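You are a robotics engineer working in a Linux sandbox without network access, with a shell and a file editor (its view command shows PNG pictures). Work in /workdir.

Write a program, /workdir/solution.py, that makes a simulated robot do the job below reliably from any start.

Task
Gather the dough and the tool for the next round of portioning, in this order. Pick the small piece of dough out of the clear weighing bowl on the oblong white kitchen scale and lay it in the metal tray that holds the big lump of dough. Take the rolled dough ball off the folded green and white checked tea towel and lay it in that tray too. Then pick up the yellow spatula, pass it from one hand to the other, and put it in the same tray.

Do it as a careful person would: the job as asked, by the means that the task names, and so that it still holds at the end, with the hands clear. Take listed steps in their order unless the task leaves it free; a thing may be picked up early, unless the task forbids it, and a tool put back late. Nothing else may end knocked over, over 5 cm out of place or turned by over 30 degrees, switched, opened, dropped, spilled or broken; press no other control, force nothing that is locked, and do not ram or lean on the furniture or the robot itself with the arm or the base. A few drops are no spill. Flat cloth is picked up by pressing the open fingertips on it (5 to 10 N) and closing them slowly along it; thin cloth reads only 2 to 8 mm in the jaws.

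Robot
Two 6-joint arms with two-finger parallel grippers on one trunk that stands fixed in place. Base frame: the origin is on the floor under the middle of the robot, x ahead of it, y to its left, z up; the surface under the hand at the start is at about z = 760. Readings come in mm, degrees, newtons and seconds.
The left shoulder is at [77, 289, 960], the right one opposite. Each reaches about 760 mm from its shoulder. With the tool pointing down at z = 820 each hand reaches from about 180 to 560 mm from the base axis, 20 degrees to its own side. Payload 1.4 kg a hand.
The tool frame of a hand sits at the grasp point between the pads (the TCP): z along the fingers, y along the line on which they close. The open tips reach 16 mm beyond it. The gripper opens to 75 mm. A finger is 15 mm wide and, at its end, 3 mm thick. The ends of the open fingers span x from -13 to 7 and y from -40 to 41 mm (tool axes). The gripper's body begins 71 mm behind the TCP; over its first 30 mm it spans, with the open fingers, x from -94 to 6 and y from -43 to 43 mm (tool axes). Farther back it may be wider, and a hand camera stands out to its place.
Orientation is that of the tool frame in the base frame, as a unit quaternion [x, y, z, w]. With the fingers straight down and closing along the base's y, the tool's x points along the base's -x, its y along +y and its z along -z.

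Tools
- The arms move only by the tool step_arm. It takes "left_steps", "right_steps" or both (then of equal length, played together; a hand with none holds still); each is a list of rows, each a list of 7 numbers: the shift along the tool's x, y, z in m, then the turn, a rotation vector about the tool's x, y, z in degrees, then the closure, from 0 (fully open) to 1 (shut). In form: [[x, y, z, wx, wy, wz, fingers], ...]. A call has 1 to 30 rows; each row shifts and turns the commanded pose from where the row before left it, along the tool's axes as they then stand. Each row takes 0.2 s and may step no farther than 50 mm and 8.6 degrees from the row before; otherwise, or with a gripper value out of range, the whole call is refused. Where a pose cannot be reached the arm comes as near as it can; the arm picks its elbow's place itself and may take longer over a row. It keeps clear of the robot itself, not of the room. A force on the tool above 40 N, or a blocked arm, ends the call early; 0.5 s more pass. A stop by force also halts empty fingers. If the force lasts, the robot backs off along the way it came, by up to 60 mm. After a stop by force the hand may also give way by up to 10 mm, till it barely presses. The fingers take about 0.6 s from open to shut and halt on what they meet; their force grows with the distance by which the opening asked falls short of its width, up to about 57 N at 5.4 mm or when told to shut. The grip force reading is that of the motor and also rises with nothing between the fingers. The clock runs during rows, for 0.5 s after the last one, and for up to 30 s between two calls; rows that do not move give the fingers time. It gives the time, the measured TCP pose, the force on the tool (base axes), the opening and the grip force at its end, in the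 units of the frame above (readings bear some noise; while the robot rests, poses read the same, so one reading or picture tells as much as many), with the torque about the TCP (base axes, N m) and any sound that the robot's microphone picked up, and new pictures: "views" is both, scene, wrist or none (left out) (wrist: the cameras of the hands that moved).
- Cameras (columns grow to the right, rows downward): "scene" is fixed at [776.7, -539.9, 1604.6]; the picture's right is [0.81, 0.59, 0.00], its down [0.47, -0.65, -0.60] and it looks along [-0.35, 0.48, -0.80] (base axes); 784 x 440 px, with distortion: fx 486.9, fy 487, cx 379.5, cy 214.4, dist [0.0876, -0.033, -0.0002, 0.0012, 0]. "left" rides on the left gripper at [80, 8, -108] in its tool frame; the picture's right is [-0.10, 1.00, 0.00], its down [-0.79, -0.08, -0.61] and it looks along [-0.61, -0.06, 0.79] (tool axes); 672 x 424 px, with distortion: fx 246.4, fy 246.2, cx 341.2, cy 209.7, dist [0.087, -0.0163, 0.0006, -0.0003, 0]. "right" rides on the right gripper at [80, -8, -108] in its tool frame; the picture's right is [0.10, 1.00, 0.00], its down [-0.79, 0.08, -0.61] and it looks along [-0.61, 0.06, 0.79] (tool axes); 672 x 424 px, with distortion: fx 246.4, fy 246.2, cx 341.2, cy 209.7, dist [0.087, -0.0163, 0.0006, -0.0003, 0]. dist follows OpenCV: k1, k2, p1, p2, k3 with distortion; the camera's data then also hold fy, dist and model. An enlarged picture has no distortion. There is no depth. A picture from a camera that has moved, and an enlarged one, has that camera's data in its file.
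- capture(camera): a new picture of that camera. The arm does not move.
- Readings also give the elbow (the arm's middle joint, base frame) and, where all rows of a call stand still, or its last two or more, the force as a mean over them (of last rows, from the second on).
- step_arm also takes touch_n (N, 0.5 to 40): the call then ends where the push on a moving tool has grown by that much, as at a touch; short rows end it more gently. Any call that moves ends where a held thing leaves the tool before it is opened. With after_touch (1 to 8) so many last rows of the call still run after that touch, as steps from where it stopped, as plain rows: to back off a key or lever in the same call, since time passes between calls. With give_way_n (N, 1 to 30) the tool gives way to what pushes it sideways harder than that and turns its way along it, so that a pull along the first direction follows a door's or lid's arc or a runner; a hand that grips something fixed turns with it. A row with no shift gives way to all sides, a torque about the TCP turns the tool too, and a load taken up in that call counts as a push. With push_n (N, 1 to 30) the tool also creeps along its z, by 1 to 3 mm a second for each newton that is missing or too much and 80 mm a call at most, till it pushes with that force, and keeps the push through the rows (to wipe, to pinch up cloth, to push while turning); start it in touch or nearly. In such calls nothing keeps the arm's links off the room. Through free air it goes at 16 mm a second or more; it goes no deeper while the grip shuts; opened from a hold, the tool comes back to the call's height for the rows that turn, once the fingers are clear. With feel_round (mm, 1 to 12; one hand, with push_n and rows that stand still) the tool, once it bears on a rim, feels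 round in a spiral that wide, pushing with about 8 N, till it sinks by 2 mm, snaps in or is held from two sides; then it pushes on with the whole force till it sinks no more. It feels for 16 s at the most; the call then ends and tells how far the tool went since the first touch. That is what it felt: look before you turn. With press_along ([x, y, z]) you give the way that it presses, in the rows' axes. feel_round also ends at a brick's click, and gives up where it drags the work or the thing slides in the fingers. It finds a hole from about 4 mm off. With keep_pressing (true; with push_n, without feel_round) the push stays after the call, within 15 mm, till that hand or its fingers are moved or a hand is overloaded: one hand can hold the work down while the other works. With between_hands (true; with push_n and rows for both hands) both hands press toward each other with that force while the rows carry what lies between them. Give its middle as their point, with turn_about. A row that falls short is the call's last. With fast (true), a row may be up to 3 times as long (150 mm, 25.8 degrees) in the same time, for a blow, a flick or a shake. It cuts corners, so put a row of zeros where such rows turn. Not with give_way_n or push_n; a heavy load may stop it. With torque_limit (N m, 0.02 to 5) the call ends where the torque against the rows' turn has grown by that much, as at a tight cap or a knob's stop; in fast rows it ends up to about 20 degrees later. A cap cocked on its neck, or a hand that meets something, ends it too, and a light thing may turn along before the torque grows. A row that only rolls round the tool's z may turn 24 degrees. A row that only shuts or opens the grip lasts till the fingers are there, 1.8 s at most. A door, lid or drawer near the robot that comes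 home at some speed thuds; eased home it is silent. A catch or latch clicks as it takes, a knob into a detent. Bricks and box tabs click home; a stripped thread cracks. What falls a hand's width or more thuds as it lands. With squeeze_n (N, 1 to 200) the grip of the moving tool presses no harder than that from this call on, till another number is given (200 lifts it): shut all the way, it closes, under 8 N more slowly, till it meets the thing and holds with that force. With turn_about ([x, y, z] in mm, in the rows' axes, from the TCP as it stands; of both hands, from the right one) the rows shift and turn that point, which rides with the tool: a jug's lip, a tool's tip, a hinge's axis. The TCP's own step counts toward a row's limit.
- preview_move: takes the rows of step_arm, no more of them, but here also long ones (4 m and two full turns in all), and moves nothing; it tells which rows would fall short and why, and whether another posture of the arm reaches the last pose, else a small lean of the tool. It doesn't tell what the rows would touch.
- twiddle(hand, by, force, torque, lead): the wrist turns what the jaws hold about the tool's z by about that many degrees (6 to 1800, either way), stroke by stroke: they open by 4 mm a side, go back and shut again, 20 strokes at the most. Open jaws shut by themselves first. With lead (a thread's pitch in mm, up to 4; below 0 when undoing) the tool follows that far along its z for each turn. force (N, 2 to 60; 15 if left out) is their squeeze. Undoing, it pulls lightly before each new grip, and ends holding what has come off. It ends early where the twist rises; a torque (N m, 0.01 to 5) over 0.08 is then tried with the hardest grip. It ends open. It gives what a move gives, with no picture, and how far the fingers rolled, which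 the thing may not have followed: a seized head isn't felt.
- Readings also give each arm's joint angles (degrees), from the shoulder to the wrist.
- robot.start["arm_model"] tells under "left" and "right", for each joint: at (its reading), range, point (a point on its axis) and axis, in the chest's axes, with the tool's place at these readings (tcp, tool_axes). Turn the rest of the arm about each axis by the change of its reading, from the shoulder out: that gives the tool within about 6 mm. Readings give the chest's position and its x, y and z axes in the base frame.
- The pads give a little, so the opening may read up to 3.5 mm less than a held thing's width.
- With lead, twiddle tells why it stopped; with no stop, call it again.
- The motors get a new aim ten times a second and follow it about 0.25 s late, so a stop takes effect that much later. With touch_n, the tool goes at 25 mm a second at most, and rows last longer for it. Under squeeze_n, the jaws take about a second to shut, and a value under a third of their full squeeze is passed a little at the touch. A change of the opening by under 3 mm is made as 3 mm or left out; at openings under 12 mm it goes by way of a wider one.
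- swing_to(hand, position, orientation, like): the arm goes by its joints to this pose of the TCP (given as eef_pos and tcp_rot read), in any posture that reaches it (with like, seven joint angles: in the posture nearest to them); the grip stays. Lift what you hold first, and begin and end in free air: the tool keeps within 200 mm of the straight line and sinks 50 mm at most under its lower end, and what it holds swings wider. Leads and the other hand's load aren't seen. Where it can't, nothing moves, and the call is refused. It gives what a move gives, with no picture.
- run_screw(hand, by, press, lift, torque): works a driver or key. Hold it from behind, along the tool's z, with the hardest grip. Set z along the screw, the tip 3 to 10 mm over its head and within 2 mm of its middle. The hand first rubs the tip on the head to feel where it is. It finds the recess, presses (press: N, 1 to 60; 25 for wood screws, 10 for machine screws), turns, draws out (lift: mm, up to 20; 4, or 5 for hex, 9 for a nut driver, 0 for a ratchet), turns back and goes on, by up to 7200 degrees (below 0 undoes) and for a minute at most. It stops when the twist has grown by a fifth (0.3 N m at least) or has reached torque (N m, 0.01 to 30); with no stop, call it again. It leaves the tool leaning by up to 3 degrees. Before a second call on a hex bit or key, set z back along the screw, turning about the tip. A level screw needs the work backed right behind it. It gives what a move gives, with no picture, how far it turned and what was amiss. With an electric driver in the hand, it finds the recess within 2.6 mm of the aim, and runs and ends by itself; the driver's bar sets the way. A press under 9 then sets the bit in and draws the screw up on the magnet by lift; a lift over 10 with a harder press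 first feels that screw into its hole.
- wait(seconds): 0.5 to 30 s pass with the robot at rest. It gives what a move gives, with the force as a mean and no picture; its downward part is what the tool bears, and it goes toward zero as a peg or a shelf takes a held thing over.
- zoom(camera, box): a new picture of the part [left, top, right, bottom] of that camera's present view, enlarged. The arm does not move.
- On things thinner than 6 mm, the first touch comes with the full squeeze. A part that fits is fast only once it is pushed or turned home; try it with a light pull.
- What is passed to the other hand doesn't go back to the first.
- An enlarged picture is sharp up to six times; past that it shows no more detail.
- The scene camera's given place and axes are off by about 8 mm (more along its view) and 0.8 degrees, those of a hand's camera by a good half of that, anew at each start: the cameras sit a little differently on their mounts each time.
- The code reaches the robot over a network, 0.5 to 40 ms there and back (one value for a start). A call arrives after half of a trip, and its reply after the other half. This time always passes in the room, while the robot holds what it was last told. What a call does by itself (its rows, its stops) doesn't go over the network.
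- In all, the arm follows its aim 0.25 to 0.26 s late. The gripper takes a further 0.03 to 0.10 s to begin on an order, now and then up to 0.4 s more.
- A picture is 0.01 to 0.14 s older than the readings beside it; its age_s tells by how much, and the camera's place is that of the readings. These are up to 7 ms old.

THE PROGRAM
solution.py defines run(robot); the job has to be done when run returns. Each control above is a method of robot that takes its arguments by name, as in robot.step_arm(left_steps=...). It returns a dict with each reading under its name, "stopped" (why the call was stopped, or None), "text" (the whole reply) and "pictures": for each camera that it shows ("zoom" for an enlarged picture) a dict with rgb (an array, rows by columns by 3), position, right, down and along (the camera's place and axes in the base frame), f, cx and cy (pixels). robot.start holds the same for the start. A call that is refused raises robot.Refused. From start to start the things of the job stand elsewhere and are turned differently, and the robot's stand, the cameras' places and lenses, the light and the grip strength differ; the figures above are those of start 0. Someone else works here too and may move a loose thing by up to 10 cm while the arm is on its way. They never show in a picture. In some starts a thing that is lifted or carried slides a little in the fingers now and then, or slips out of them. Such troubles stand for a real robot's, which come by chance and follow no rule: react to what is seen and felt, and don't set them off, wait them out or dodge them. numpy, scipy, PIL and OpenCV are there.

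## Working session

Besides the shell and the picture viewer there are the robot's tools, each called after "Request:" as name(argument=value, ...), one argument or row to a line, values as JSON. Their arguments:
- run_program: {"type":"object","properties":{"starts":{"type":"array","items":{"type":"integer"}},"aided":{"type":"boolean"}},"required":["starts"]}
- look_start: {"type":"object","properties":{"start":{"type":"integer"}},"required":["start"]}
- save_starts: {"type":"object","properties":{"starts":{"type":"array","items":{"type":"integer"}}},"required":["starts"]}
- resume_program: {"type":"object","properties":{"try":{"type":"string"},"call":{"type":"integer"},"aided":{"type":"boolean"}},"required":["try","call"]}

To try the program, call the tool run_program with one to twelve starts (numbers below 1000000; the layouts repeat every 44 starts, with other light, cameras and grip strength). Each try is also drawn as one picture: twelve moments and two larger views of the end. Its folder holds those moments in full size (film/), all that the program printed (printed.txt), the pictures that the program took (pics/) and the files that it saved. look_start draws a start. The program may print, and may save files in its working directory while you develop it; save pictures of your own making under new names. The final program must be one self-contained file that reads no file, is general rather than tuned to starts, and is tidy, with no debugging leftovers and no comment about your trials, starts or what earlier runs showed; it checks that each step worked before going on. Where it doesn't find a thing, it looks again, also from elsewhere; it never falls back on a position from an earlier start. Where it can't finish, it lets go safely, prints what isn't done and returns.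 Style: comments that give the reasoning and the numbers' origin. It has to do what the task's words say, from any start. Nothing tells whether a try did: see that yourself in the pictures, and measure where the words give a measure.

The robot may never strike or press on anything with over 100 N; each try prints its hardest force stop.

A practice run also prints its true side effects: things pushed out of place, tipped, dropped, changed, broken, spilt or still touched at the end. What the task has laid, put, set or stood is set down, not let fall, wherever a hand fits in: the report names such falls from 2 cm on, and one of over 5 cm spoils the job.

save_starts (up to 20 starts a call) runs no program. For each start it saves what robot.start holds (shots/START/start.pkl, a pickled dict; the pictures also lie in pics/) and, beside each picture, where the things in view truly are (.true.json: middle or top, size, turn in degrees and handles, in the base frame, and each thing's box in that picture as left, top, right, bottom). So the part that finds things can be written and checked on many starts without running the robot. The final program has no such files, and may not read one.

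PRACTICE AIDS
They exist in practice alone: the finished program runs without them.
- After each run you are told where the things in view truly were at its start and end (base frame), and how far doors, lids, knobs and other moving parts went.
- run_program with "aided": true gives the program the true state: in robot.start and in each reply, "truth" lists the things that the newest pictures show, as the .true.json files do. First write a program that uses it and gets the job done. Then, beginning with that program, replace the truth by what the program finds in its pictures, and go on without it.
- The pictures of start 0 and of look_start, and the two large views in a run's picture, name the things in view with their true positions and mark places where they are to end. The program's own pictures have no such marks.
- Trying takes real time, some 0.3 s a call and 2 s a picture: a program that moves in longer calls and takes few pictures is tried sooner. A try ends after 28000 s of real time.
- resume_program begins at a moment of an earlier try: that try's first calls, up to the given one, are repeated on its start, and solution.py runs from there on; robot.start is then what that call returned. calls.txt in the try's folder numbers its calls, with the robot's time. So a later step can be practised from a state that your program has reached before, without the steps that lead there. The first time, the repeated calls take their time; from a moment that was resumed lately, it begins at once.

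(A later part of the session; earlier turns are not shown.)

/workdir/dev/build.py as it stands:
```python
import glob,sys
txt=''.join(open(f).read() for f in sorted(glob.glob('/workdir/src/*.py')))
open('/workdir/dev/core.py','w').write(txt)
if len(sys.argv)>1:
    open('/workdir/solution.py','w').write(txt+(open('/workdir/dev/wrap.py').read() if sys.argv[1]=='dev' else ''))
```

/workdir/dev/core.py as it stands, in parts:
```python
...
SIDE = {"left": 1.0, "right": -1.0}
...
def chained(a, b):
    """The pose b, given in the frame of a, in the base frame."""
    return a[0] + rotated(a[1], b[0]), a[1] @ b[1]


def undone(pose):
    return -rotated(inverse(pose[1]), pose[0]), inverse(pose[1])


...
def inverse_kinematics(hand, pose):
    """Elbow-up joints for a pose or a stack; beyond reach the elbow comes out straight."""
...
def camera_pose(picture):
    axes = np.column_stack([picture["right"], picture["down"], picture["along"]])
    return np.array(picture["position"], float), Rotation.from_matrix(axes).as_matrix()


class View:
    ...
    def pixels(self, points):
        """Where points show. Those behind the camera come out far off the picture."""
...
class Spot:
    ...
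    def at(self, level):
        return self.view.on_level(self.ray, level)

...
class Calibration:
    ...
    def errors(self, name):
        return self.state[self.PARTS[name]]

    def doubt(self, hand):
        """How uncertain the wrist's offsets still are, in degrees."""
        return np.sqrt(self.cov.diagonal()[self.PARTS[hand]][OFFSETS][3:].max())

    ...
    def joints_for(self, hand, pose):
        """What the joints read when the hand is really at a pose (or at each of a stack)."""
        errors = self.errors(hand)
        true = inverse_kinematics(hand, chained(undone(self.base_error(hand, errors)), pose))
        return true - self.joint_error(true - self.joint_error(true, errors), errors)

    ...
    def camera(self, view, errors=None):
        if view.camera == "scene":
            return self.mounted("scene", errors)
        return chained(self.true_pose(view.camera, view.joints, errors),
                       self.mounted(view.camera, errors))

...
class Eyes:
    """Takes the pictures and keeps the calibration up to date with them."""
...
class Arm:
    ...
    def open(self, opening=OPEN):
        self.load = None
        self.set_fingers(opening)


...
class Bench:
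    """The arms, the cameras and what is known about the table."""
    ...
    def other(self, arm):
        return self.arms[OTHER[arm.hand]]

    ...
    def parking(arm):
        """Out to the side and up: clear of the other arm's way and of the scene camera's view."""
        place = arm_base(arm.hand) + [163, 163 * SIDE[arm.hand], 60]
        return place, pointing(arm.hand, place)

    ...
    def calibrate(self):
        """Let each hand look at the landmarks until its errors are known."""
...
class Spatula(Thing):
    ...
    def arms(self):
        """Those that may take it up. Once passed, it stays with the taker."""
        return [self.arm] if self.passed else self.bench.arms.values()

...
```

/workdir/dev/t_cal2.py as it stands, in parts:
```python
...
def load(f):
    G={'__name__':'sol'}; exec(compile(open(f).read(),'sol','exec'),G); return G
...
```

```bash
cd /workdir; cat src/b_view.py; sed -n 1,80p src/d_find.py; cat dev/t_43.py; python - <<'E'
from PIL import Image
import glob
fs=sorted(glob.glob('runs/069_start3100/pics/*_left.png'))[:7]+sorted(glob.glob('runs/069_start3100/pics/*_scene.png'))[-1:]+['runs/069_start3100/pics/008_right.png']
W=560;H=353
im=Image.new('RGB',(W*3,H*3))
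for i,f in enumerate(fs):
    im.paste(Image.open(f).convert('RGB').resize((W,H)),((i%3)*W,(i//3)*H))
im.save('dev/m2.png')
E
```

```text
# ---------------------------------------------------------------- pictures

def white_of(rgb):
    """The camera's colour cast, from the bright, nearly grey pixels of table, floor and trays."""
    pixels = rgb.reshape(-1, 3).astype(np.float32)
    high, low = pixels.max(1), pixels.min(1)
    grey = pixels[(high > 80) & (high < 245) & (high - low < 0.22 * high)]
    return np.median(grey / grey.mean(1, keepdims=True), 0) if len(grey) else np.ones(3, "f")


def camera_pose(picture):
    axes = np.column_stack([picture["right"], picture["down"], picture["along"]])
    return np.array(picture["position"], float), Rotation.from_matrix(axes).as_matrix()


class View:
    """A picture sorted by colour, with its camera's name and pose and the arm's joints."""

    def __init__(self, camera, joints, picture, white):
        self.camera, self.joints, self.pose = camera, joints, camera_pose(picture)
        self.spots, self.paired = [], {}       # what may be a landmark, and which one it is
        self.f = picture["f"]
        self.lens = np.array([[self.f, 0, picture["cx"]],
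                              [0, picture.get("fy") or self.f, picture["cy"]], [0, 0, 1]])
        self.distortion = np.array(picture.get("dist", np.zeros(5)), float)
        rgb = cv2.GaussianBlur(picture["rgb"] / (255 * white), (0, 0), 0.7).astype(np.float32)
        self.grey = rgb.mean(2)
        self.hue, self.saturation, value = cv2.split(cv2.cvtColor(rgb, cv2.COLOR_RGB2HSV))
        # After white balance dough has a hue of 42-50, the spatula 56-62, the towel's checks
        # 120-135, and wood under 35. Dough has a saturation of 0.45 and its reflections half
        # of that. The others vary with glare, so they end where they lose a share of their own.
        lit = value > 0.13
        warmth = self.warmth = self.saturation * (lit & (self.hue > 35) & (self.hue < 70))
        lemon = cv2.GaussianBlur(warmth ** 2 * (self.hue - 53.5), (0, 0), 2) > 0
        self.dough = ndimage.binary_opening(~lemon & (warmth > 0.27), np.ones((3, 3)))
        self.yellow = lemon & (warmth > np.maximum(0.25, 0.55 * ndimage.maximum_filter(warmth, 7)))
        green = self.saturation * (lit & (abs(self.hue - 125) < 22))
        self.green = green > np.maximum(0.2, 0.7 * ndimage.maximum_filter(green, 15))
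        self.hidden = np.ones_like(lit)        # the picture's border and what the hands cover
        self.hidden[2:-2, 2:-2] = False
        self.veiled = np.zeros_like(lit)       # where the bowl's wall may be in the way

    def rays(self, pixels):
        """Unit rays in the camera's frame through pixels (column, row)."""
        flat = cv2.undistortPoints(np.reshape(pixels, (-1, 1, 2)).astype(float),
                                   self.lens, self.distortion)[:, 0]
        return unit(np.column_stack([flat, np.ones(len(flat))]))

    def on_level(self, rays, z):
        """Where rays meet the level z. Those that never do end far away."""
        rays = rays @ self.pose[1].T
        return self.pose[0] + rays * ((z - self.pose[0][2]) / np.minimum(rays[..., 2:], -0.01))

    def pixels(self, points):
        """Where points show. Those behind the camera come out far off the picture."""
        local = (points - self.pose[0]) @ self.pose[1]
        flat = local[..., :2] / np.maximum(local[..., 2:], 0.3 * abs(local[..., :2]).sum(
            -1, keepdims=True) + 1e-6)
        r2 = np.minimum((flat ** 2).sum(-1, keepdims=True), 3.0)
        flat = flat * (1 + self.distortion[0] * r2 + self.distortion[1] * r2 ** 2)
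        return flat * self.lens.diagonal()[:2] + self.lens[:2, 2]

    def sample(self, image, points, outside=0.0):
        """An image's values where points show."""
        columns, rows = np.moveaxis(self.pixels(points), -1, 0)
        return ndimage.map_coordinates(image.astype(np.float32), [rows, columns], order=1,
                                       cval=outside)

    def shows(self, points):
        return self.sample(self.hidden, points, outside=1.0) < 0.5

    def cover(self, mask, points):
        """Mark what a convex body covers."""
        points = points[(points - self.pose[0]) @ self.pose[1][:, 2] > 10]
        if len(points):
            hull = cv2.convexHull(self.pixels(points).astype("i"))
            cv2.fillConvexPoly(mask.view(np.uint8), hull, 1)
            cv2.polylines(mask.view(np.uint8), [hull], True, 1, thickness=3)

    def unveil(self, points):
        """Look for dough among points of the bowl, whose wall pales it and whose rim cuts it."""
        self.cover(self.veiled, points)
        pale = self.warmth > np.maximum(0.085, 0.5 * ndimage.maximum_filter(self.warmth, 5))
        pale = ndimage.binary_opening(pale & self.veiled & ~self.yellow, np.ones((3, 3)))
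        self.dough = self.dough & ~self.veiled | ndimage.binary_closing(pale, np.ones((3, 3)), 6)


class Spot:
    """Something seen in a picture: its kind and the ray through its middle."""

    def __init__(self, kind, view, ray):
        self.kind, self.view, self.ray = kind, view, ray
        self.radius, self.slimness, self.whole = 1.0, 1.0, True

    def at(self, level):
        return self.view.on_level(self.ray, level)

    def size(self, level):
        """The radius in mm that it has if it lies at that level."""
        return self.radius * np.linalg.norm(self.at(level) - self.view.pose[0])

    def miss(self, points):
        """By how much its ray misses points."""
        origin, rot = self.view.pose
        return np.linalg.norm(np.cross(points - origin, rot @ self.ray), axis=-1)


class Blob(Spot):
    """A patch of one colour, with its radius as an angle and its shape."""

    def __init__(self, kind, view, where, cutting):
        rays = view.rays(np.column_stack(where[::-1]))
        weight = rays[:, 2] ** 3                 # a pixel's solid angle, times f squared
        super().__init__(kind, view, unit(weight @ rays))
        self.radius = np.sqrt(weight.sum() / np.pi) / view.f
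        off = rays - np.outer(rays @ self.ray, self.ray)
        spread, axes = np.linalg.eigh((off.T * weight) @ off / weight.sum())
        short, long = 2 * np.sqrt(spread[1:] + 1e-9)     # the half axes of an ellipse like it
        self.slimness, self.focus = long / short, axes[:, 2] * np.sqrt(long ** 2 - short ** 2)
        self.cut = cutting[where].any()
        self.whole = self.radius ** 2 > 0.92 * short * long and not self.cut

    def spheroid(self, level):
        """Its shape as a spheroid that lies level: the short radius and the way to a focus."""
        near, far = self.view.on_level(self.ray + np.outer([-0.1, 0.1], self.focus), level)
        return self.size(level) / np.sqrt(self.slimness), 5 * (far - near)


def patches(mask, least):
    labels, _ = ndimage.label(mask)
    found = ndimage.value_indices(labels, ignore_value=0).values()
    return [where for where in found if len(where[0]) >= least]


def dough_blobs(view):
    """The patches of dough; the packets' yellows are redder, paler or stronger."""
    return [Blob("dough", view, where, view.hidden)
            for where in patches(ndimage.binary_fill_holes(view.dough), 30)
            if view.veiled[where].all() or 41 < np.median(view.hue[where]) < 51
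            and 0.3 < np.median(view.saturation[where]) < 0.58]


def towel_checks(view):
    """The towel's dark squares, about 20 mm wide."""
    cutting = view.hidden | ndimage.binary_dilation(view.dough | view.yellow, iterations=3)
    blobs = [Blob("check", view, where, cutting)
             for where in patches(ndimage.binary_opening(view.green), 20)]
    return [b for b in blobs if b.slimness < 2.2 and 6 < b.size(TOWEL) < 15]


# ---------------------------------------------------------------- the things and their shapes
# Sizes are measured from top-down pictures. A thing that lies level has a "lie": x, y and yaw.

def level_pose(lie, z):
    return np.array([lie[0], lie[1], z]), turn(Z, lie[2])


def own_plane(lie, points):
    """The x and y of points in a level thing's own frame."""
    return ((points[..., :2] - lie[:2]) @ turn(Z, lie[2])[:2, :2]).T


# The spatula's frame: the origin in the middle of its length, x toward the ring, z up.
SPATULA_LEVEL = TABLE + 3.5            # the handle is 7 thick and 11.6 wide
SPATULA_ENDS = np.array([[-91.5, 0, -2.0], [77.5, 0, 0]])     # blade's tip, ring's middle
SPATULA = np.vstack([block((-91, -17), (-20, 20), (-3.5, 0)),         # blade
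                     block((-17, 65), (-6, 6), (-3.5, 3.5)),          # handle
                     block((65, 91), (-12, 12), (-3.5, 3.5))])        # ring


def off_spatula(origin, rays):
    """By how much rays from one origin (all in the spatula's frame) miss it; below 0 they hit."""
    def crossing(z):
        return (origin + rays * (z - origin[2]) / rays[:, 2:]).T[:2]

    def off_box(x, y, start, end, half_width, corner):
        x, y = abs(x - (start + end) / 2) - (end - start) / 2 + corner, abs(y) - half_width + corner
        return np.hypot(x.clip(0), y.clip(0)) + np.maximum(x, y).clip(None, 0) - corner

    misses = []
    for face in (-1, 1):
        x, y = crossing(-2 + 1.3 * face)
        misses.append(off_box(x, y, -91.5, -16.5, 20, np.where(x < -55, 15, 5)))
        misses.append(off_box(*crossing(3.5 * face), -41, 66, 5.8, 0))
        x, y = crossing(1.5 * face)
        misses.append(abs(np.hypot(x - 77.5, y) - 10.4) - 3.1)
    return np.min(misses, 0)


def yellow_outline(view, keep):
    """Rays through the edge of the yellow patches, where keep(rays) holds and nothing cuts them."""
    edge = view.yellow & ~ndimage.binary_erosion(view.yellow)
    rows, columns = np.nonzero(edge & ~ndimage.binary_dilation(view.hidden, iterations=2))
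    if not len(rows):
        return np.zeros((0, 3))
    rays = view.rays(np.column_stack([columns, rows]))
    rays = rays[keep(rays)]
    return rays[::len(rays) // 400 + 1]


def fit_spatula(view, rays, guess, play, nudge=0 * X):
    """Fit the spatula to an outline, near a guess and within play (3 turns, 3 shifts).

    The search begins a nudge away from the guess. Returns the pose and the share of the outline
    that it explains.
    """
    def misses(x):
        origin, rot = chained(undone(chained(guess, small_pose(x[:6] * play))), view.pose)
        pixel = np.linalg.norm(origin) / view.f
        return off_spatula(origin, rays @ rot.T) / pixel + 0.7 + 0.25 * x[6]

    def weighed(x, width):
        # The edges of things in front of it fall inside the outline, so big misses count little.
        # Neighbouring pixels err alike, so each counts as a third.
        miss = misses(x)
        return np.r_[np.sign(miss) * width * np.sqrt(np.log1p((miss / width) ** 2)) / 3, x]

    x = np.r_[0 * X, nudge / play[3:], 0]      # the last is by how much blur has fattened it
    for width in (6.0, 1.0):
        x = least_squares(weighed, x, args=(width,), max_nfev=25, ftol=1e-4).x
    return chained(guess, small_pose(x[:6] * play)), np.mean(abs(misses(x)) < 2)


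def follow_spatula(view, guess, play):
    """The spatula's pose near a guess, or None if the view doesn't bear that out."""
    origin, rot = chained(undone(guess), view.pose)
    rays = yellow_outline(view, lambda r: off_spatula(origin, r @ rot.T) < 30)
    if len(rays) < 60:
        return None
import sys; sys.path.insert(0,'/workdir/dev')
from replay import *
from PIL import Image, ImageDraw
import cv2
views=[]
def hook(n,rec,G):
    if n==0 and 'B' in G and not hasattr(G['Eyes'],'_w'):
        f=G['Eyes'].learn; G['Eyes']._w=1
        def g(s,v): f(s,v); views.append(v)
        G['Eyes'].learn=g
        t=G['Eyes'].take
G,rec=replay(sys.argv[1],hook,upto=40,src=sys.argv[2] if len(sys.argv)>2 else None)
B=G['B']; print(B.eyes.white); print(B.calibration.kinds); print(B.calibration.marks.round()); print(np.round(B.calibration.sizes,1))
pics={}
for i,r in enumerate(rec):
    for c,p in (r[2].get('pictures') or {}).items(): pics[i,c]=p
out=[]
for v in views:
    if v.camera!='left': continue
    p=min((p for (i,c),p in pics.items() if c=='left'),key=lambda p: abs(cv2.GaussianBlur(p['rgb']/(255*B.eyes.white['left']),(0,0),0.7).mean(2)-v.grey).mean())
    im=p['rgb'].copy(); im[v.dough&~__import__('scipy').ndimage.binary_erosion(v.dough)]=(255,0,0); im[v.yellow]=(0,255,255)
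    im=Image.fromarray(im); d=ImageDraw.Draw(im)
    for s in v.spots:
        x,y=v.pixels(s.at(775)); d.ellipse([x-2,y-2,x+2,y+2],fill='blue' if s.whole else 'black')
    for m,k in zip(B.calibration.marks,B.calibration.kinds):
        x,y=v.pixels(m); d.line([x-3,y,x+3,y],fill='lime'); d.line([x,y-3,x,y+3],fill='lime')
    print([(s.kind[0],s.whole,round(float(s.size(775)),1)) for s in v.spots], len(v.paired))
    print('hue',np.percentile(v.hue[v.dough],[10,50,90]),np.percentile(v.saturation[v.dough],[10,50,90]))
    out.append(im)
m=Image.new('RGB',(672*3,424*3))
for i,im in enumerate(out[:9]): m.paste(im,((i%3)*672,(i//3)*424))
m.save('/workdir/dev/m2.png')
```

View /workdir/dev/m2.png

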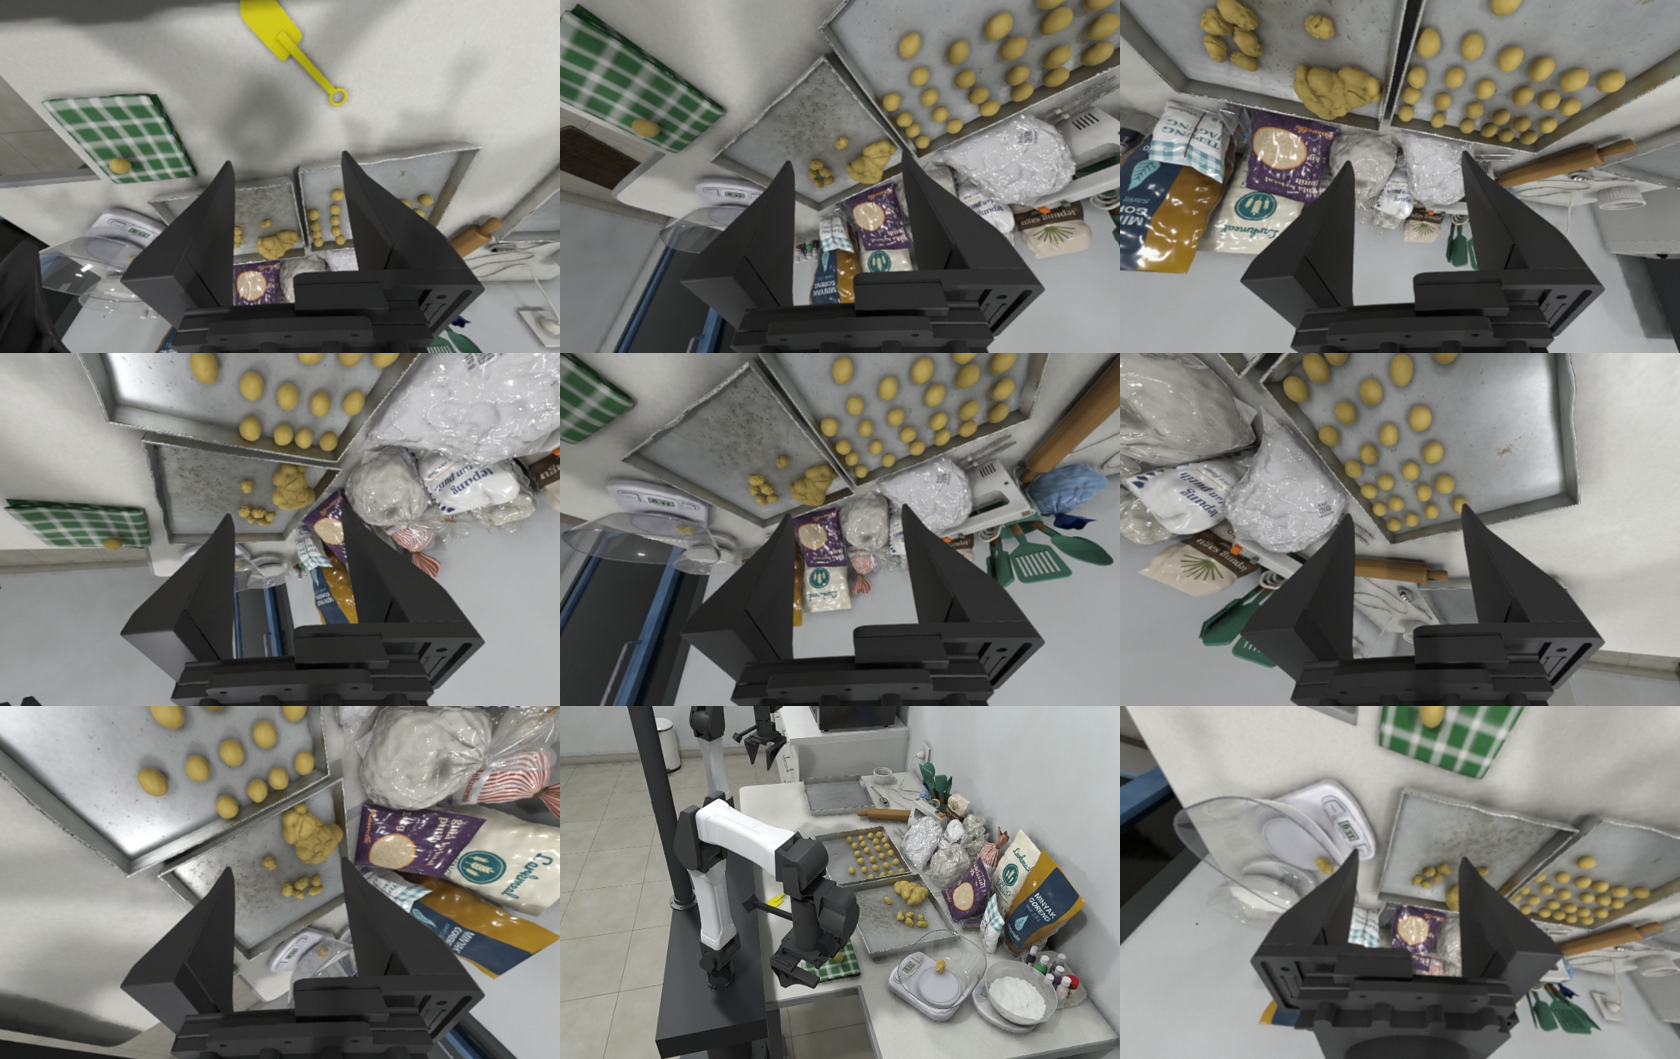

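```bash
cd /workdir; python dev/build.py dev; sed -n 1,120p src/h_bench.py; cat dev/replay.py
```

```text
# ---------------------------------------------------------------- getting to know the table

# Level, tilts, lean and roll of the looks that calibrate a hand. They differ in every wrist joint,
# and keep the tips 60 mm above the bowl, the tallest thing within reach.
STANCES = [(TABLE + 210, (0, 10), 0, [0]), (TABLE + 180, (20, 30), 15, [45]),
           (TABLE + 180, (10, 20, 30), -15, [-45]), (TABLE + 240, (20, 30, 40), 0, [0]),
           (TABLE + 180, (0, 10, 20), 0, [80]), (TABLE + 180, (0, 10, 20), 0, [-80])]


class Bench:
    """The arms, the cameras and what is known about the table."""

    def __init__(self, robot):
        self.calibration = Calibration(robot.start)
        self.arms = {hand: Arm(robot, self.calibration, hand) for hand in SIDE}
        self.eyes = Eyes(robot, self.calibration, self.arms)
        self.room, self.tray = Room(), None
        self.first = {name: self.eyes.take(name, picture)
                      for name, picture in robot.start["pictures"].items()}
        self.views = []                # those of the survey

    def other(self, arm):
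        return self.arms[OTHER[arm.hand]]

    @staticmethod
    def parking(arm):
        """Out to the side and up: clear of the other arm's way and of the scene camera's view."""
        place = arm_base(arm.hand) + [163, 163 * SIDE[arm.hand], 60]
        return place, pointing(arm.hand, place)

    def parked(self, arm):
        return arm.miss(self.parking(arm)) < 40

    def park(self, *arms):
        for arm in arms:
            if not self.parked(arm):
                travel(arm, self.room, self.parking(arm))
                if arm.load is None and arm.closure:
                    arm.open()

    def move(self, arm, pose):
        self.park(self.other(arm))
        travel(arm, self.room, pose)

    def withdraw(self):
        """After a mishap, draw the empty hands out of whatever they are near."""
        for arm in self.arms.values():
            if arm.load is None and not self.parked(arm):
                arm.open(max(arm.opening, HANDLE_OPENING))
                arm.go(backed(arm.pose, 25), pace=10)
                self.park(arm)

    def overview(self):
        self.park(*self.arms.values())
        return self.eyes.look("scene")

    def look_at(self, arm, place, radius, height=165, veil=None):
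        """A view from above of a place, and as far as possible of a circle round it."""
        points = place + np.vstack([radius * CIRCLE, 30 * CIRCLE, 15 * CIRCLE])
        tilts = range(0, 51, 10)
        self.move(arm, plan_look(arm, self.first[arm.hand], points, TABLE + height, tilts))
        return self.eyes.look(arm.hand, veil)

    def look_round(self, near=None):
        """Views from one place after another, for as long as they are asked for."""
        yield self.overview()
        sweep = [(arm, arm_base(arm.hand) * [1, 1, 0] + [out * cos(a), out * sin(a), TABLE])
                 for arm in self.arms.values() for out in (330, 560) for a in (-60, -20, 20, 60)]
        if near is not None:
            sweep.sort(key=lambda stop: np.linalg.norm(stop[1] - near))
            sweep = [(sweep[0][0], near)] + sweep[:5]
        for arm, place in sweep:
            yield self.look_at(arm, place, 130)

    def stances(self, hand, sights):
        """A hand's views of the points sights(), from one stance after another."""
        arm = self.arms[hand]
        for stance in STANCES:
            self.move(arm, plan_look(arm, self.first[hand], sights(), *stance))
            yield self.eyes.take(hand)

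    def study(self, hand, sights):
        """Let a hand look until three of its views show five landmarks; tell whether they do."""
        more = self.stances(hand, sights)
        views = [self.first[hand], *itertools.islice(more, 3)]
        self.eyes.find_fingertips(views)
        for view in sorted(views, key=lambda v: -sum(spot.whole for spot in v.spots)):
            self.eyes.learn(view)
        self.views += views
        while sum(view.camera == hand and len(view.paired) >= 5 for view in self.views) < 3:
            if (view := next(more, None)) is None:
                return False
            self.eyes.learn(view)
            self.views.append(view)
        return True

    def study_spatula(self):
        """From afar the balls merge into rows, so a hand may find too few landmarks.

        The spatula can't be mistaken: the surer hand makes landmarks of its ends for the other,
        which may then recognise more in its earlier views too.
        """
        ends = placed(self.find_spatula(), SPATULA_ENDS)
        for hand in sorted(SIDE, key=self.calibration.doubt):
            for view in self.stances(hand, lambda: np.vstack(ends + 10 * CIRCLE[:, None])):
                self.eyes.learn(view)
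                self.views.append(view)
        for view in self.views:
            if not view.paired:
                self.calibration.sight(view)

    def calibrate(self):
        """Let each hand look at the landmarks until its errors are known."""
        calibration = self.calibration
        self.park(*self.arms.values())
        self.views.append(self.eyes.take("scene"))
        self.eyes.learn(self.views[0])
        if len(calibration.marks) < 5:
"""replay(run, hook): run the run's own solution.py on its recorded replies; hook(n, name, kwargs, reply, G) after each call"""
import pickle, sys, numpy as np, io, contextlib
class Done(BaseException): pass
def replay(run, hook=None, upto=10**9, src=None):
    rec=pickle.load(open(f'/workdir/runs/{run}/rec.pkl','rb'))
    txt=open(src or f'/workdir/runs/{run}/solution.py').read().split('# ======== development only')[0]
    G={'__name__':'sol'}; exec(compile(txt,'sol','exec'),G)
    init=G['Bench'].__init__
    def bi(s,robot): G['B']=s; init(s,robot)
    G['Bench'].__init__=bi
    di=G['Dough'].__init__
    def dd(s,*a,**k): G.setdefault('D',[]).append(s); di(s,*a,**k)
    G['Dough'].__init__=dd
    class R:
        Refused=type('Refused',(Exception,),{}); start=rec[0][2]; n=0
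        def __getattr__(s,name):
            def call(**k):
                if hook: hook(s.n,rec,G)      # state after call n
                s.n+=1
                if s.n>upto or s.n>=len(rec): raise Done
                assert rec[s.n][0]==name,(s.n,name,rec[s.n][0])
                return rec[s.n][2]
            return call
    try: G['run'](R())
    except Done: pass
    return G,rec
def truth(rec,n,name,near=None):
    for i in range(n,-1,-1):
        ts=[t for t in rec[i][2].get('truth') or [] if t['name']==name and 'centre' in t]
        if near is not None: ts=[t for t in ts if np.linalg.norm(np.array(t['centre'])-near)<40]
        if ts: return ts[0],i
    return None,None
```

Request:
run_program(
  starts=[3100],
)

```text
start 3100: the program ran to its end; ended at 348 s after 170 calls; force stops 0; side effects: none; picture: runs/070_start3100/film.png
truly, at the start (base frame, mm): dough piece middle [643.0, -336.0, 812.0]; work tray top [608.0, -81.0, 763.0], turned -86.0 degrees; dough ball middle [380.0, -230.0, 786.0]; spatula middle [252.0, 84.0, 763.0], turned -137.0 degrees; work tray middle [608.0, -81.0, 774.0], turned -86.0 degrees; folded tea towel middle [355.0, -205.0, 768.0], turned -90.0 degrees; scale zero button middle [532.0, -328.0, 787.0], slid to -0.0 (shut 0.0, open 2.0); dough ball middle [514.0, 148.0, 773.0]; scale power button middle [604.0, -277.0, 787.0], slid to -0.0 (shut 0.0, open 2.0); weighing bowl middle [622.0, -378.0, 833.0], turned -144.0 degrees; dough piece middle [617.0, -97.0, 773.0]; kitchen scale middle [604.0, -354.0, 780.0], turned -144.0 degrees; dough ball middle [561.0, 145.0, 774.0]; dough ball middle [574.0, 97.0, 774.0]; dough piece middle [637.0, -125.0, 771.0]; dough ball middle [561.0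, 195.0, 772.0]
truly, at the end (base frame, mm): dough piece middle [596.0, -175.0, 771.0]; work tray top [608.0, -81.0, 763.0], turned -86.0 degrees; dough ball middle [503.0, -113.0, 773.0]; spatula middle [553.0, -62.0, 766.0], turned 88.0 degrees; work tray middle [608.0, -81.0, 774.0], turned -86.0 degrees; folded tea towel middle [355.0, -205.0, 768.0], turned -90.0 degrees; scale zero button middle [532.0, -328.0, 787.0], slid to -0.0 (shut 0.0, open 2.0); dough ball middle [550.0, 334.0, 774.0]; dough ball middle [562.0, 291.0, 773.0]; weighing bowl middle [624.0, -382.0, 833.0], turned -146.0 degrees
truly, parts that move: scale zero button slides from 0 (shut) to 2 (open) mm: -0 at the start, -0 to -0 on the way, -0 at the end; scale power button slides from 0 (shut) to 2 (open) mm: -0 at the start, -0 to -0 on the way, -0 at the end; round scale tare button slides from 0 (shut) to 2 (open) mm: -0 at the start, -0 to -0 on the way, -0 at the end; round scale power button slides from 0 (shut) to 2 (open) mm: -0 at the start, -0 to -0 on the way, -0 at the end
the dough ball: the right arm was stopped in row 5 (right hand): the held thing left the tool; the commanded pose is now the measured one
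```

```bash
cd /workdir; sed -n 120,150p src/h_bench.py; head -c 1200 runs/069_start3100/pics/036_left.json; echo; head -12 runs/069_start3100/calls.txt | cut -c1-300; grep -n "def joints_read" -A6 src/a_base.py; grep -n "def inverse_kinematics" -A25 src/a_base.py; head -30 runs/070_start3100/log.txt | cut -c1-220
```

```text
        if len(calibration.marks) < 5:
            raise Trouble("the scene camera shows neither the towel nor the dough balls")
        # Balls that merge in the scene's picture are worth a look too. The hand that is nearer
        # goes first, and finds more landmarks for the other.
        dough = [spot.at(TRAY_FLOOR) for spot in self.views[0].spots if spot.kind == "dough"]
        enough = [self.study(hand, lambda: np.vstack([calibration.marks, *dough]))
                  for hand in sorted(SIDE, reverse=bool(calibration.marks[:, 1].mean() < 0))]
        if not all(enough):
            self.study_spatula()
        for hand in SIDE:
            if calibration.unsure(hand):
                raise Trouble(f"the {hand} hand's camera recognises nothing on the table")
        self.eyes.refreshed(self.views)

    def search(self, what, find):
        """What find(views) makes of the survey's views, with more of them if it needs more."""
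        more = self.look_round()
        while (found := find(self.views)) is None:
            self.views.append(next(more, None))
            if self.views[-1] is None:
                raise Trouble(f"{what} is nowhere to be seen")
        return found

    def survey(self):
        self.calibrate()
        self.tray = self.search("the tray with the lump of dough", find_work_tray)
        self.room.trays = [self.tray]
        marks, kinds = self.calibration.marks, np.array(self.calibration.kinds)
        balls = marks[(kinds == "dough") & (marks[:, 2] < TOWEL + 5) & ~self.tray.holds(marks)]
        if len(balls) > 3:
            self.room.trays += filter(None, [find_tray(self.views, np.median(balls, 0))])
{"position": [365.1, 135.3, 1071.1], "right": [0.5797, 0.8143, 0.0266], "down": [0.4993, -0.3809, 0.7782], "along": [0.6439, -0.4379, -0.6273], "f": 246.4, "cx": 341.2, "cy": 209.7, "fy": 246.2, "dist": [0.087, -0.0163, 0.0006, -0.0003, 0], "model": "radial", "age_s": 0.028}
1 5.9 s step_arm
2 9.7 s step_arm
3 9.7 s capture
4 13.9 s step_arm
5 14.9 s wait
6 14.9 s capture
7 19.8 s step_arm
8 20.9 s wait
9 20.9 s capture
10 27.0 s step_arm
11 28.0 s wait
12 28.0 s capture
103:def joints_read(reply, hand):
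104-    q = np.delete(reply[hand + "_joint angles"], 2)
105-    return (q - [0, 0, 0, 0, 90, 0]) * [-SIDE[hand], 1, 1, 1, SIDE[hand], SIDE[hand]]
106-
107-
108-def forward_kinematics(hand, q):
109-    azimuth, shoulder, elbow, bend, yaw, roll = np.moveaxis(q, -1, 0)
118:def inverse_kinematics(hand, pose):
119-    """Elbow-up joints for a pose or a stack; beyond reach the elbow comes out straight."""
120-    x, y, z = np.moveaxis(pose[0] - pose[1] @ TCP_FROM_WRIST - arm_base(hand), -1, 0)
121-    azimuth = atan2(y, x)
122-    rot = turn(Z, -azimuth) @ pose[1] @ DOWN
123-    pitch = atan2(rot[..., 0, 2], rot[..., 2, 2])
124-    yaw = atan2(-rot[..., 1, 2], np.hypot(rot[..., 1, 0], rot[..., 1, 1]))
125-    roll = atan2(rot[..., 1, 0], rot[..., 1, 1])
126-    out, up = np.hypot(x, y) - 20 + WRIST_LINK * sin(pitch), z + WRIST_LINK * cos(pitch)
127-    cosine = (out ** 2 + up ** 2 - UPPER_ARM ** 2 - FOREARM ** 2) / (2 * UPPER_ARM * FOREARM)
128-    knee = np.degrees(np.arccos(np.clip(cosine, -1, 1)))
129-    shoulder = atan2(out, up) - atan2(FOREARM * sin(knee), UPPER_ARM + FOREARM * cos(knee))
130-    elbow = knee + STRAIGHT
131-    return np.stack([azimuth, shoulder, elbow, pitch - shoulder - elbow + 180, yaw, roll], -1)
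132-
133-
134-def spare_travel(q):
135-    """How far the joint nearest to its limit still is from it; below 0 is out of range."""
136-    return np.minimum(q - LOWEST, HIGHEST - q).min(-1)
137-
138-
139-def gravity_torques(q):
140-    """N m on shoulder, elbow and wrist pitch, for links of 1.3 and 0.9 kg and a 1.5 kg hand."""
141-    wrist = -1.55 * sin(q[..., 1] + q[..., 2] + q[..., 3] - 180)
142-    elbow = wrist + 4.85 * sin(q[..., 1] + q[..., 2] - STRAIGHT)
143-    none = 0 * wrist
[1]    step l 23 rows -> [ 229.9  469.2 1030.3] F [2.8 1.1 0.9] w 75.0 gf 0.1 
[1] go       miss [-0.2 -0.9 -1.1] (0.0s)
[1] travel left [ 223.  463. 1020.] tilt 0 q [45.  1. 92. 85. -0. -0.] miss [-0.2 -0.9 -1.1] (0.0s)
[2]    step r 16 rows -> [ 231.2 -469.9 1032.6] F [ 0.5  0.4 -2.7] w 75.0 gf 0.1 
[2] go       miss [1.5 0.1 1.1] (0.0s)
[2] travel right [ 223. -463. 1020.] tilt 0 q [-45.   1.  92.  85.  -0.   0.] miss [1.5 0.1 1.1] (0.0s)
[3]    capture scene
[3] learn ('scene', 27, 8, 8, [3.5, 3.5]) (0.0s)
[4]    step r 17 rows -> [ 426.9 -234.1  984.8] F [-6.7 -1.4 -2.5] w 75.0 gf 0.1 
[4] go       miss [-0.7  1.4 -1.1] (0.0s)
[4] travel right [ 414.5 -237.5  970. ] tilt 10 q [10. 19. 80. 67.  0. -0.] miss [-0.7  1.4 -1.1] (0.0s)
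[6]    capture right
[7]    step r 21 rows -> [500.4  66.7 965.9] F [-6.5 -5.2 -2.6] w 75.0 gf 0.0 
[7] go       miss [ 2.  -0.6  0.7] (0.0s)
[7] travel right [489.  60. 940.] tilt 33 q [39. 47. 46. 53. 16. 46.] miss [ 2.  -0.6  0.7] (0.0s)
[9]    capture right
[10]    step r 27 rows -> [459.5 -18.2 955.3] F [6.2 4.4 2. ] w 75.0 gf 0.2 
[10] go       miss [-1.5  0.3 -2.2] (0.0s)
[10] travel right [453.2 -24.7 940. ] tilt 18 q [ 37.  50.  38.  79. -15. -47.] miss [-1.5  0.3 -2.2] (0.0s)
[12]    capture right
[12] learn ('right', 31, 0, 8, [3.5, 3.5]) (0.5s)
[12] learn ('right', 27, 12, 14, [3.5, 1.58]) (0.1s)
[12] learn ('right', 21, 8, 19, [3.5, 1.35]) (0.0s)
[12] learn ('right', 17, 11, 23, [3.5, 1.06]) (0.2s)
[13]    step r 28 rows -> [ 226.5 -470.8 1022.3] F [ 4.4 -3.3  2.1] w 75.0 gf 0.1 
[13] go       miss [-1.3 -0.2  0.2] (0.0s)
[13] travel right [ 223. -463. 1020.] tilt 0 q [-46.   2.  93.  84.  -1.  -2.] miss [-1.3 -0.2  0.2] (0.0s)
[14]    step l 23 rows -> [469.  110.2 984.8] F [-3.   1.9 -1.4] w 75.0 gf 0.0 
[14] go       miss [ 1.5  0.1 -1.5] (0.0s)
[14] travel left [458.8 114.  970. ] tilt 10 q [-25.  41.  46.  79.   0.   0.] miss [ 1.5  0.1 -1.5] (0.0s)
```

```bash
cd /workdir; python dev/build.py; cat > dev/t_pics.py <<'E'
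import sys,glob,json,pickle,os; sys.path.insert(0,'/workdir/dev')
from PIL import Image, ImageDraw
import numpy as np
src=sys.argv[3] if len(sys.argv)>3 else '/workdir/dev/core.py'
exec(open(src).read())
run=sys.argv[1]; start=pickle.load(open(f'/workdir/runs/{sys.argv[2]}/rec.pkl','rb'))[0][2]
def pic(f):
    p=json.load(open(f.replace('.png','.json'))); p['rgb']=np.array(Image.open(f).convert('RGB')); return p
fs=sorted(glob.glob(f'/workdir/runs/{run}/pics/*.png'))
start['pictures']={c:pic(f'/workdir/runs/{run}/pics/000_{c}.png') for c in ('scene','left','right')}
queue=[f for f in fs if not os.path.basename(f).startswith('000')]
class R:
    pass
R.start=start
B=Bench(R())
cal=B.calibration
def take(camera,picture=None,veil=None,_t=Eyes.take):
    f=queue.pop(0); assert camera in f,(camera,f)
    p=pic(f)
    if camera!='scene':
        q=inverse_kinematics(camera,chained(camera_pose(p),undone(cal.mount[camera])))
        B.arms[camera].joints=q
    v=_t(B.eyes,camera,p); v.name=os.path.basename(f); v.rgb=p['rgb']; return v
B.eyes.take=take
for c,v in B.first.items(): v.name='000_'+c; v.rgb=start['pictures'][c]['rgb']
def park(*arms):
    for a in arms: a.joints=cal.joints_for(a.hand,B.parking(a))
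B.park=park
B.move=lambda arm,pose: park(B.other(arm))
plan_look=lambda *a,**k: None
L=Eyes.learn
def learn(v):
    L(B.eyes,v); print(v.name,'whole',sum(s.whole for s in v.spots),'paired',len(v.paired),'marks',len(cal.kinds),[round(cal.doubt(h),2) for h in SIDE], cal.errors(v.camera)[6:12].round(1))
B.eyes.learn=learn
try: B.calibrate()
except (Trouble,AssertionError,IndexError) as e: print('TROUBLE',repr(e))
for m,k,s in zip(cal.marks,cal.kinds,cal.sizes): print(k,m.round(),round(s,1))
for n in cal.PARTS: print(n,cal.errors(n).round(1))
out=[]
for v in B.views:
    v.pose=cal.camera(v)
    im=Image.fromarray(v.rgb.copy()); d=ImageDraw.Draw(im)
    for s in v.spots:
        x,y=v.pixels(s.at(775)); d.ellipse([x-2,y-2,x+2,y+2],fill='blue' if s.whole else 'black')
    for m,k in zip(cal.marks,cal.kinds):
        x,y=v.pixels(m); d.line([x-4,y,x+4,y],fill='red',width=2); d.line([x,y-4,x,y+4],fill='red',width=2)
    d.text((5,5),v.name,fill='cyan'); out.append(im.resize((672,424)))
m=Image.new('RGB',(672*3,424*3))
for i,im in enumerate(out[:1]+out[1:5]+out[8:12]): m.paste(im,((i%3)*672,(i//3)*424))
m.save('/workdir/dev/m2.png')
E
grep -n "class Arm" -A45 src/f_move.py | head -80; python dev/t_pics.py 069_start3100 070_start3100
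```

```text
45:class Arm:
46-    """One arm, moved by true poses."""
47-
48-    def __init__(self, robot, calibration, hand):
49-        self.robot, self.calibration, self.hand = robot, calibration, hand
50-        self.joints, self.opening = joints_read(robot.start, hand), OPEN
51-        self.aim, self.closure = self.joints, 0.0      # what was last commanded
52-        self.lead = np.zeros(6)        # where each joint's aim is meant to be in its dead band
53-        self.cut_short = False         # whether the last call ended before its last row
54-        self.borne = 0.0               # the upward force on the tool
55-        self.load = None               # points of what it holds, in the tool frame
56-        self.stuck_in = []             # poses from which it couldn't go on
57-
58-    @property
59-    def pose(self):
60-        return self.calibration.true_pose(self.hand, self.joints)
61-
62-    def stuck(self, how):
63-        self.stuck_in.append(self.pose)
64-        return Trouble(f"the {self.hand} arm {how}")
65-
66-    def spare(self, pose):
67-        return spare_travel(self.calibration.joints_for(self.hand, pose))
68-
69-    def shifted(self, pose, shift=0.0):
70-        """The pose shifted, and tilted away from the arm's base as far as the reach requires."""
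71-        x, y, _ = pose[0] - arm_base(self.hand)
72-        rots = turn(unit(np.array([y, -x, 0])), np.arange(0.0, 30)) @ pose[1]
73-        spare = self.spare((pose[0] + shift, rots))
74-        return pose[0] + shift, rots[np.minimum(spare, 0).argmax()]
75-
76-    def above(self, pose, height):
77-        """A pose to come down from or to rise to.
78-
79-        Far out it lies a little inward. All joints then keep turning one way, whatever small
80-        corrections are made, and the elbow stays bent: straight, its friction can read as 40 N.
81-        """
82-        stretch = np.interp(self.calibration.joints_for(self.hand, pose)[2], [50, 80], [0.3, 0])
83-        return self.shifted(pose, height * (Z - stretch * unit((pose[0] - arm_base(self.hand))
84-                                                               * [1, 1, 0])))
85-
86-    def play(self, aims, **options):
87-        """Command joints one after another, and rest a row, so that the arm has settled.
88-
89-        Returns False if the call ended early without a mishap, as when a row fell short.
90-        """
004_scene.png whole 16 paired 7 marks 7 [np.float64(3.5), np.float64(3.5)] []
000_right whole 26 paired 0 marks 7 [np.float64(3.5), np.float64(3.5)] [0. 0. 0. 0. 0. 0.]
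008_right.png whole 14 paired 0 marks 7 [np.float64(3.5), np.float64(3.5)] [0. 0. 0. 0. 0. 0.]
016_right.png whole 12 paired 0 marks 7 [np.float64(3.5), np.float64(3.51)] [0. 0. 0. 0. 0. 0.]
012_right.png whole 12 paired 0 marks 7 [np.float64(3.5), np.float64(3.51)] [0. 0. 0. 0. 0. 0.]
020_right.png whole 17 paired 0 marks 7 [np.float64(3.5), np.float64(3.51)] [0. 0. 0. 0. 0. 0.]
024_right.png whole 15 paired 0 marks 7 [np.float64(3.5), np.float64(3.52)] [0. 0. 0. 0. 0. 0.]
029_right.png whole 21 paired 0 marks 7 [np.float64(3.5), np.float64(3.53)] [0. 0. 0. 0. 0. 0.]
036_left.png whole 33 paired 0 marks 7 [np.float64(3.5), np.float64(3.53)] [0. 0. 0. 0. 0. 0.]
000_left whole 20 paired 0 marks 7 [np.float64(3.51), np.float64(3.53)] [0. 0. 0. 0. 0. 0.]
040_left.png whole 17 paired 0 marks 7 [np.float64(3.51), np.float64(3.53)] [0. 0. 0. 0. 0. 0.]
044_left.png whole 14 paired 0 marks 7 [np.float64(3.52), np.float64(3.53)] [0. 0. 0. 0. 0. 0.]
047_left.png whole 25 paired 0 marks 7 [np.float64(3.52), np.float64(3.53)] [0. 0. 0. 0. 0. 0.]
051_left.png whole 21 paired 0 marks 7 [np.float64(3.52), np.float64(3.53)] [0. 0. 0. 0. 0. 0.]
056_left.png whole 11 paired 0 marks 7 [np.float64(3.53), np.float64(3.53)] [0. 0. 0. 0. 0. 0.]
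063_right.png whole 8 paired 0 marks 7 [np.float64(3.53), np.float64(3.53)] [0. 0. 0. 0. 0. 0.]
067_right.png whole 4 paired 0 marks 7 [np.float64(3.53), np.float64(3.54)] [0. 0. 0. 0. 0. 0.]
071_right.png whole 13 paired 0 marks 7 [np.float64(3.53), np.float64(3.54)] [0. 0. 0. 0. 0. 0.]
074_right.png whole 7 paired 0 marks 7 [np.float64(3.53), np.float64(3.54)] [0. 0. 0. 0. 0. 0.]
078_right.png whole 2 paired 0 marks 7 [np.float64(3.53), np.float64(3.55)] [0. 0. 0. 0. 0. 0.]
083_right.png whole 20 paired 0 marks 7 [np.float64(3.53), np.float64(3.56)] [0. 0. 0. 0. 0. 0.]
088_left.png whole 14 paired 0 marks 7 [np.float64(3.54), np.float64(3.56)] [0. 0. 0. 0. 0. 0.]
092_left.png whole 7 paired 0 marks 7 [np.float64(3.54), np.float64(3.56)] [0. 0. 0. 0. 0. 0.]
095_left.png whole 13 paired 0 marks 7 [np.float64(3.55), np.float64(3.56)] [0. 0. 0. 0. 0. 0.]
099_left.png whole 18 paired 0 marks 7 [np.float64(3.55), np.float64(3.56)] [0. 0. 0. 0. 0. 0.]
102_left.png whole 11 paired 0 marks 7 [np.float64(3.55), np.float64(3.56)] [0. 0. 0. 0. 0. 0.]
107_left.png whole 18 paired 0 marks 7 [np.float64(3.56), np.float64(3.56)] [0. 0. 0. 0. 0. 0.]
TROUBLE Trouble("the left hand's camera recognises nothing on the table")
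dough [667. 170. 774.] 13.6
dough [625. 156. 774.] 13.3
dough [540. 150. 774.] 12.6
dough [493. 153. 774.] 12.0
check [ 410. -244.  768.] 7.3
check [ 918. -349.  768.] 10.8
check [ 383. -244.  768.] 8.3
scene [ 0. -0. -0. -0. -0. -0.]
left [ 0.1 -0.   0.2 -1.2 -3.9  5.4  0.   0.   0.   0.   0.   0.   0.   0.
  0.   0.   0.   0.   0.   0.   0.   0.   0.   0. ]
right [-0.1 -0.2  0.7 -3.8  1.  -2.8  0.   0.   0.   0.   0.   0.   0.   0.
  0.   0.   0.   0.   0.   0.   0.   0.   0.   0. ]
```

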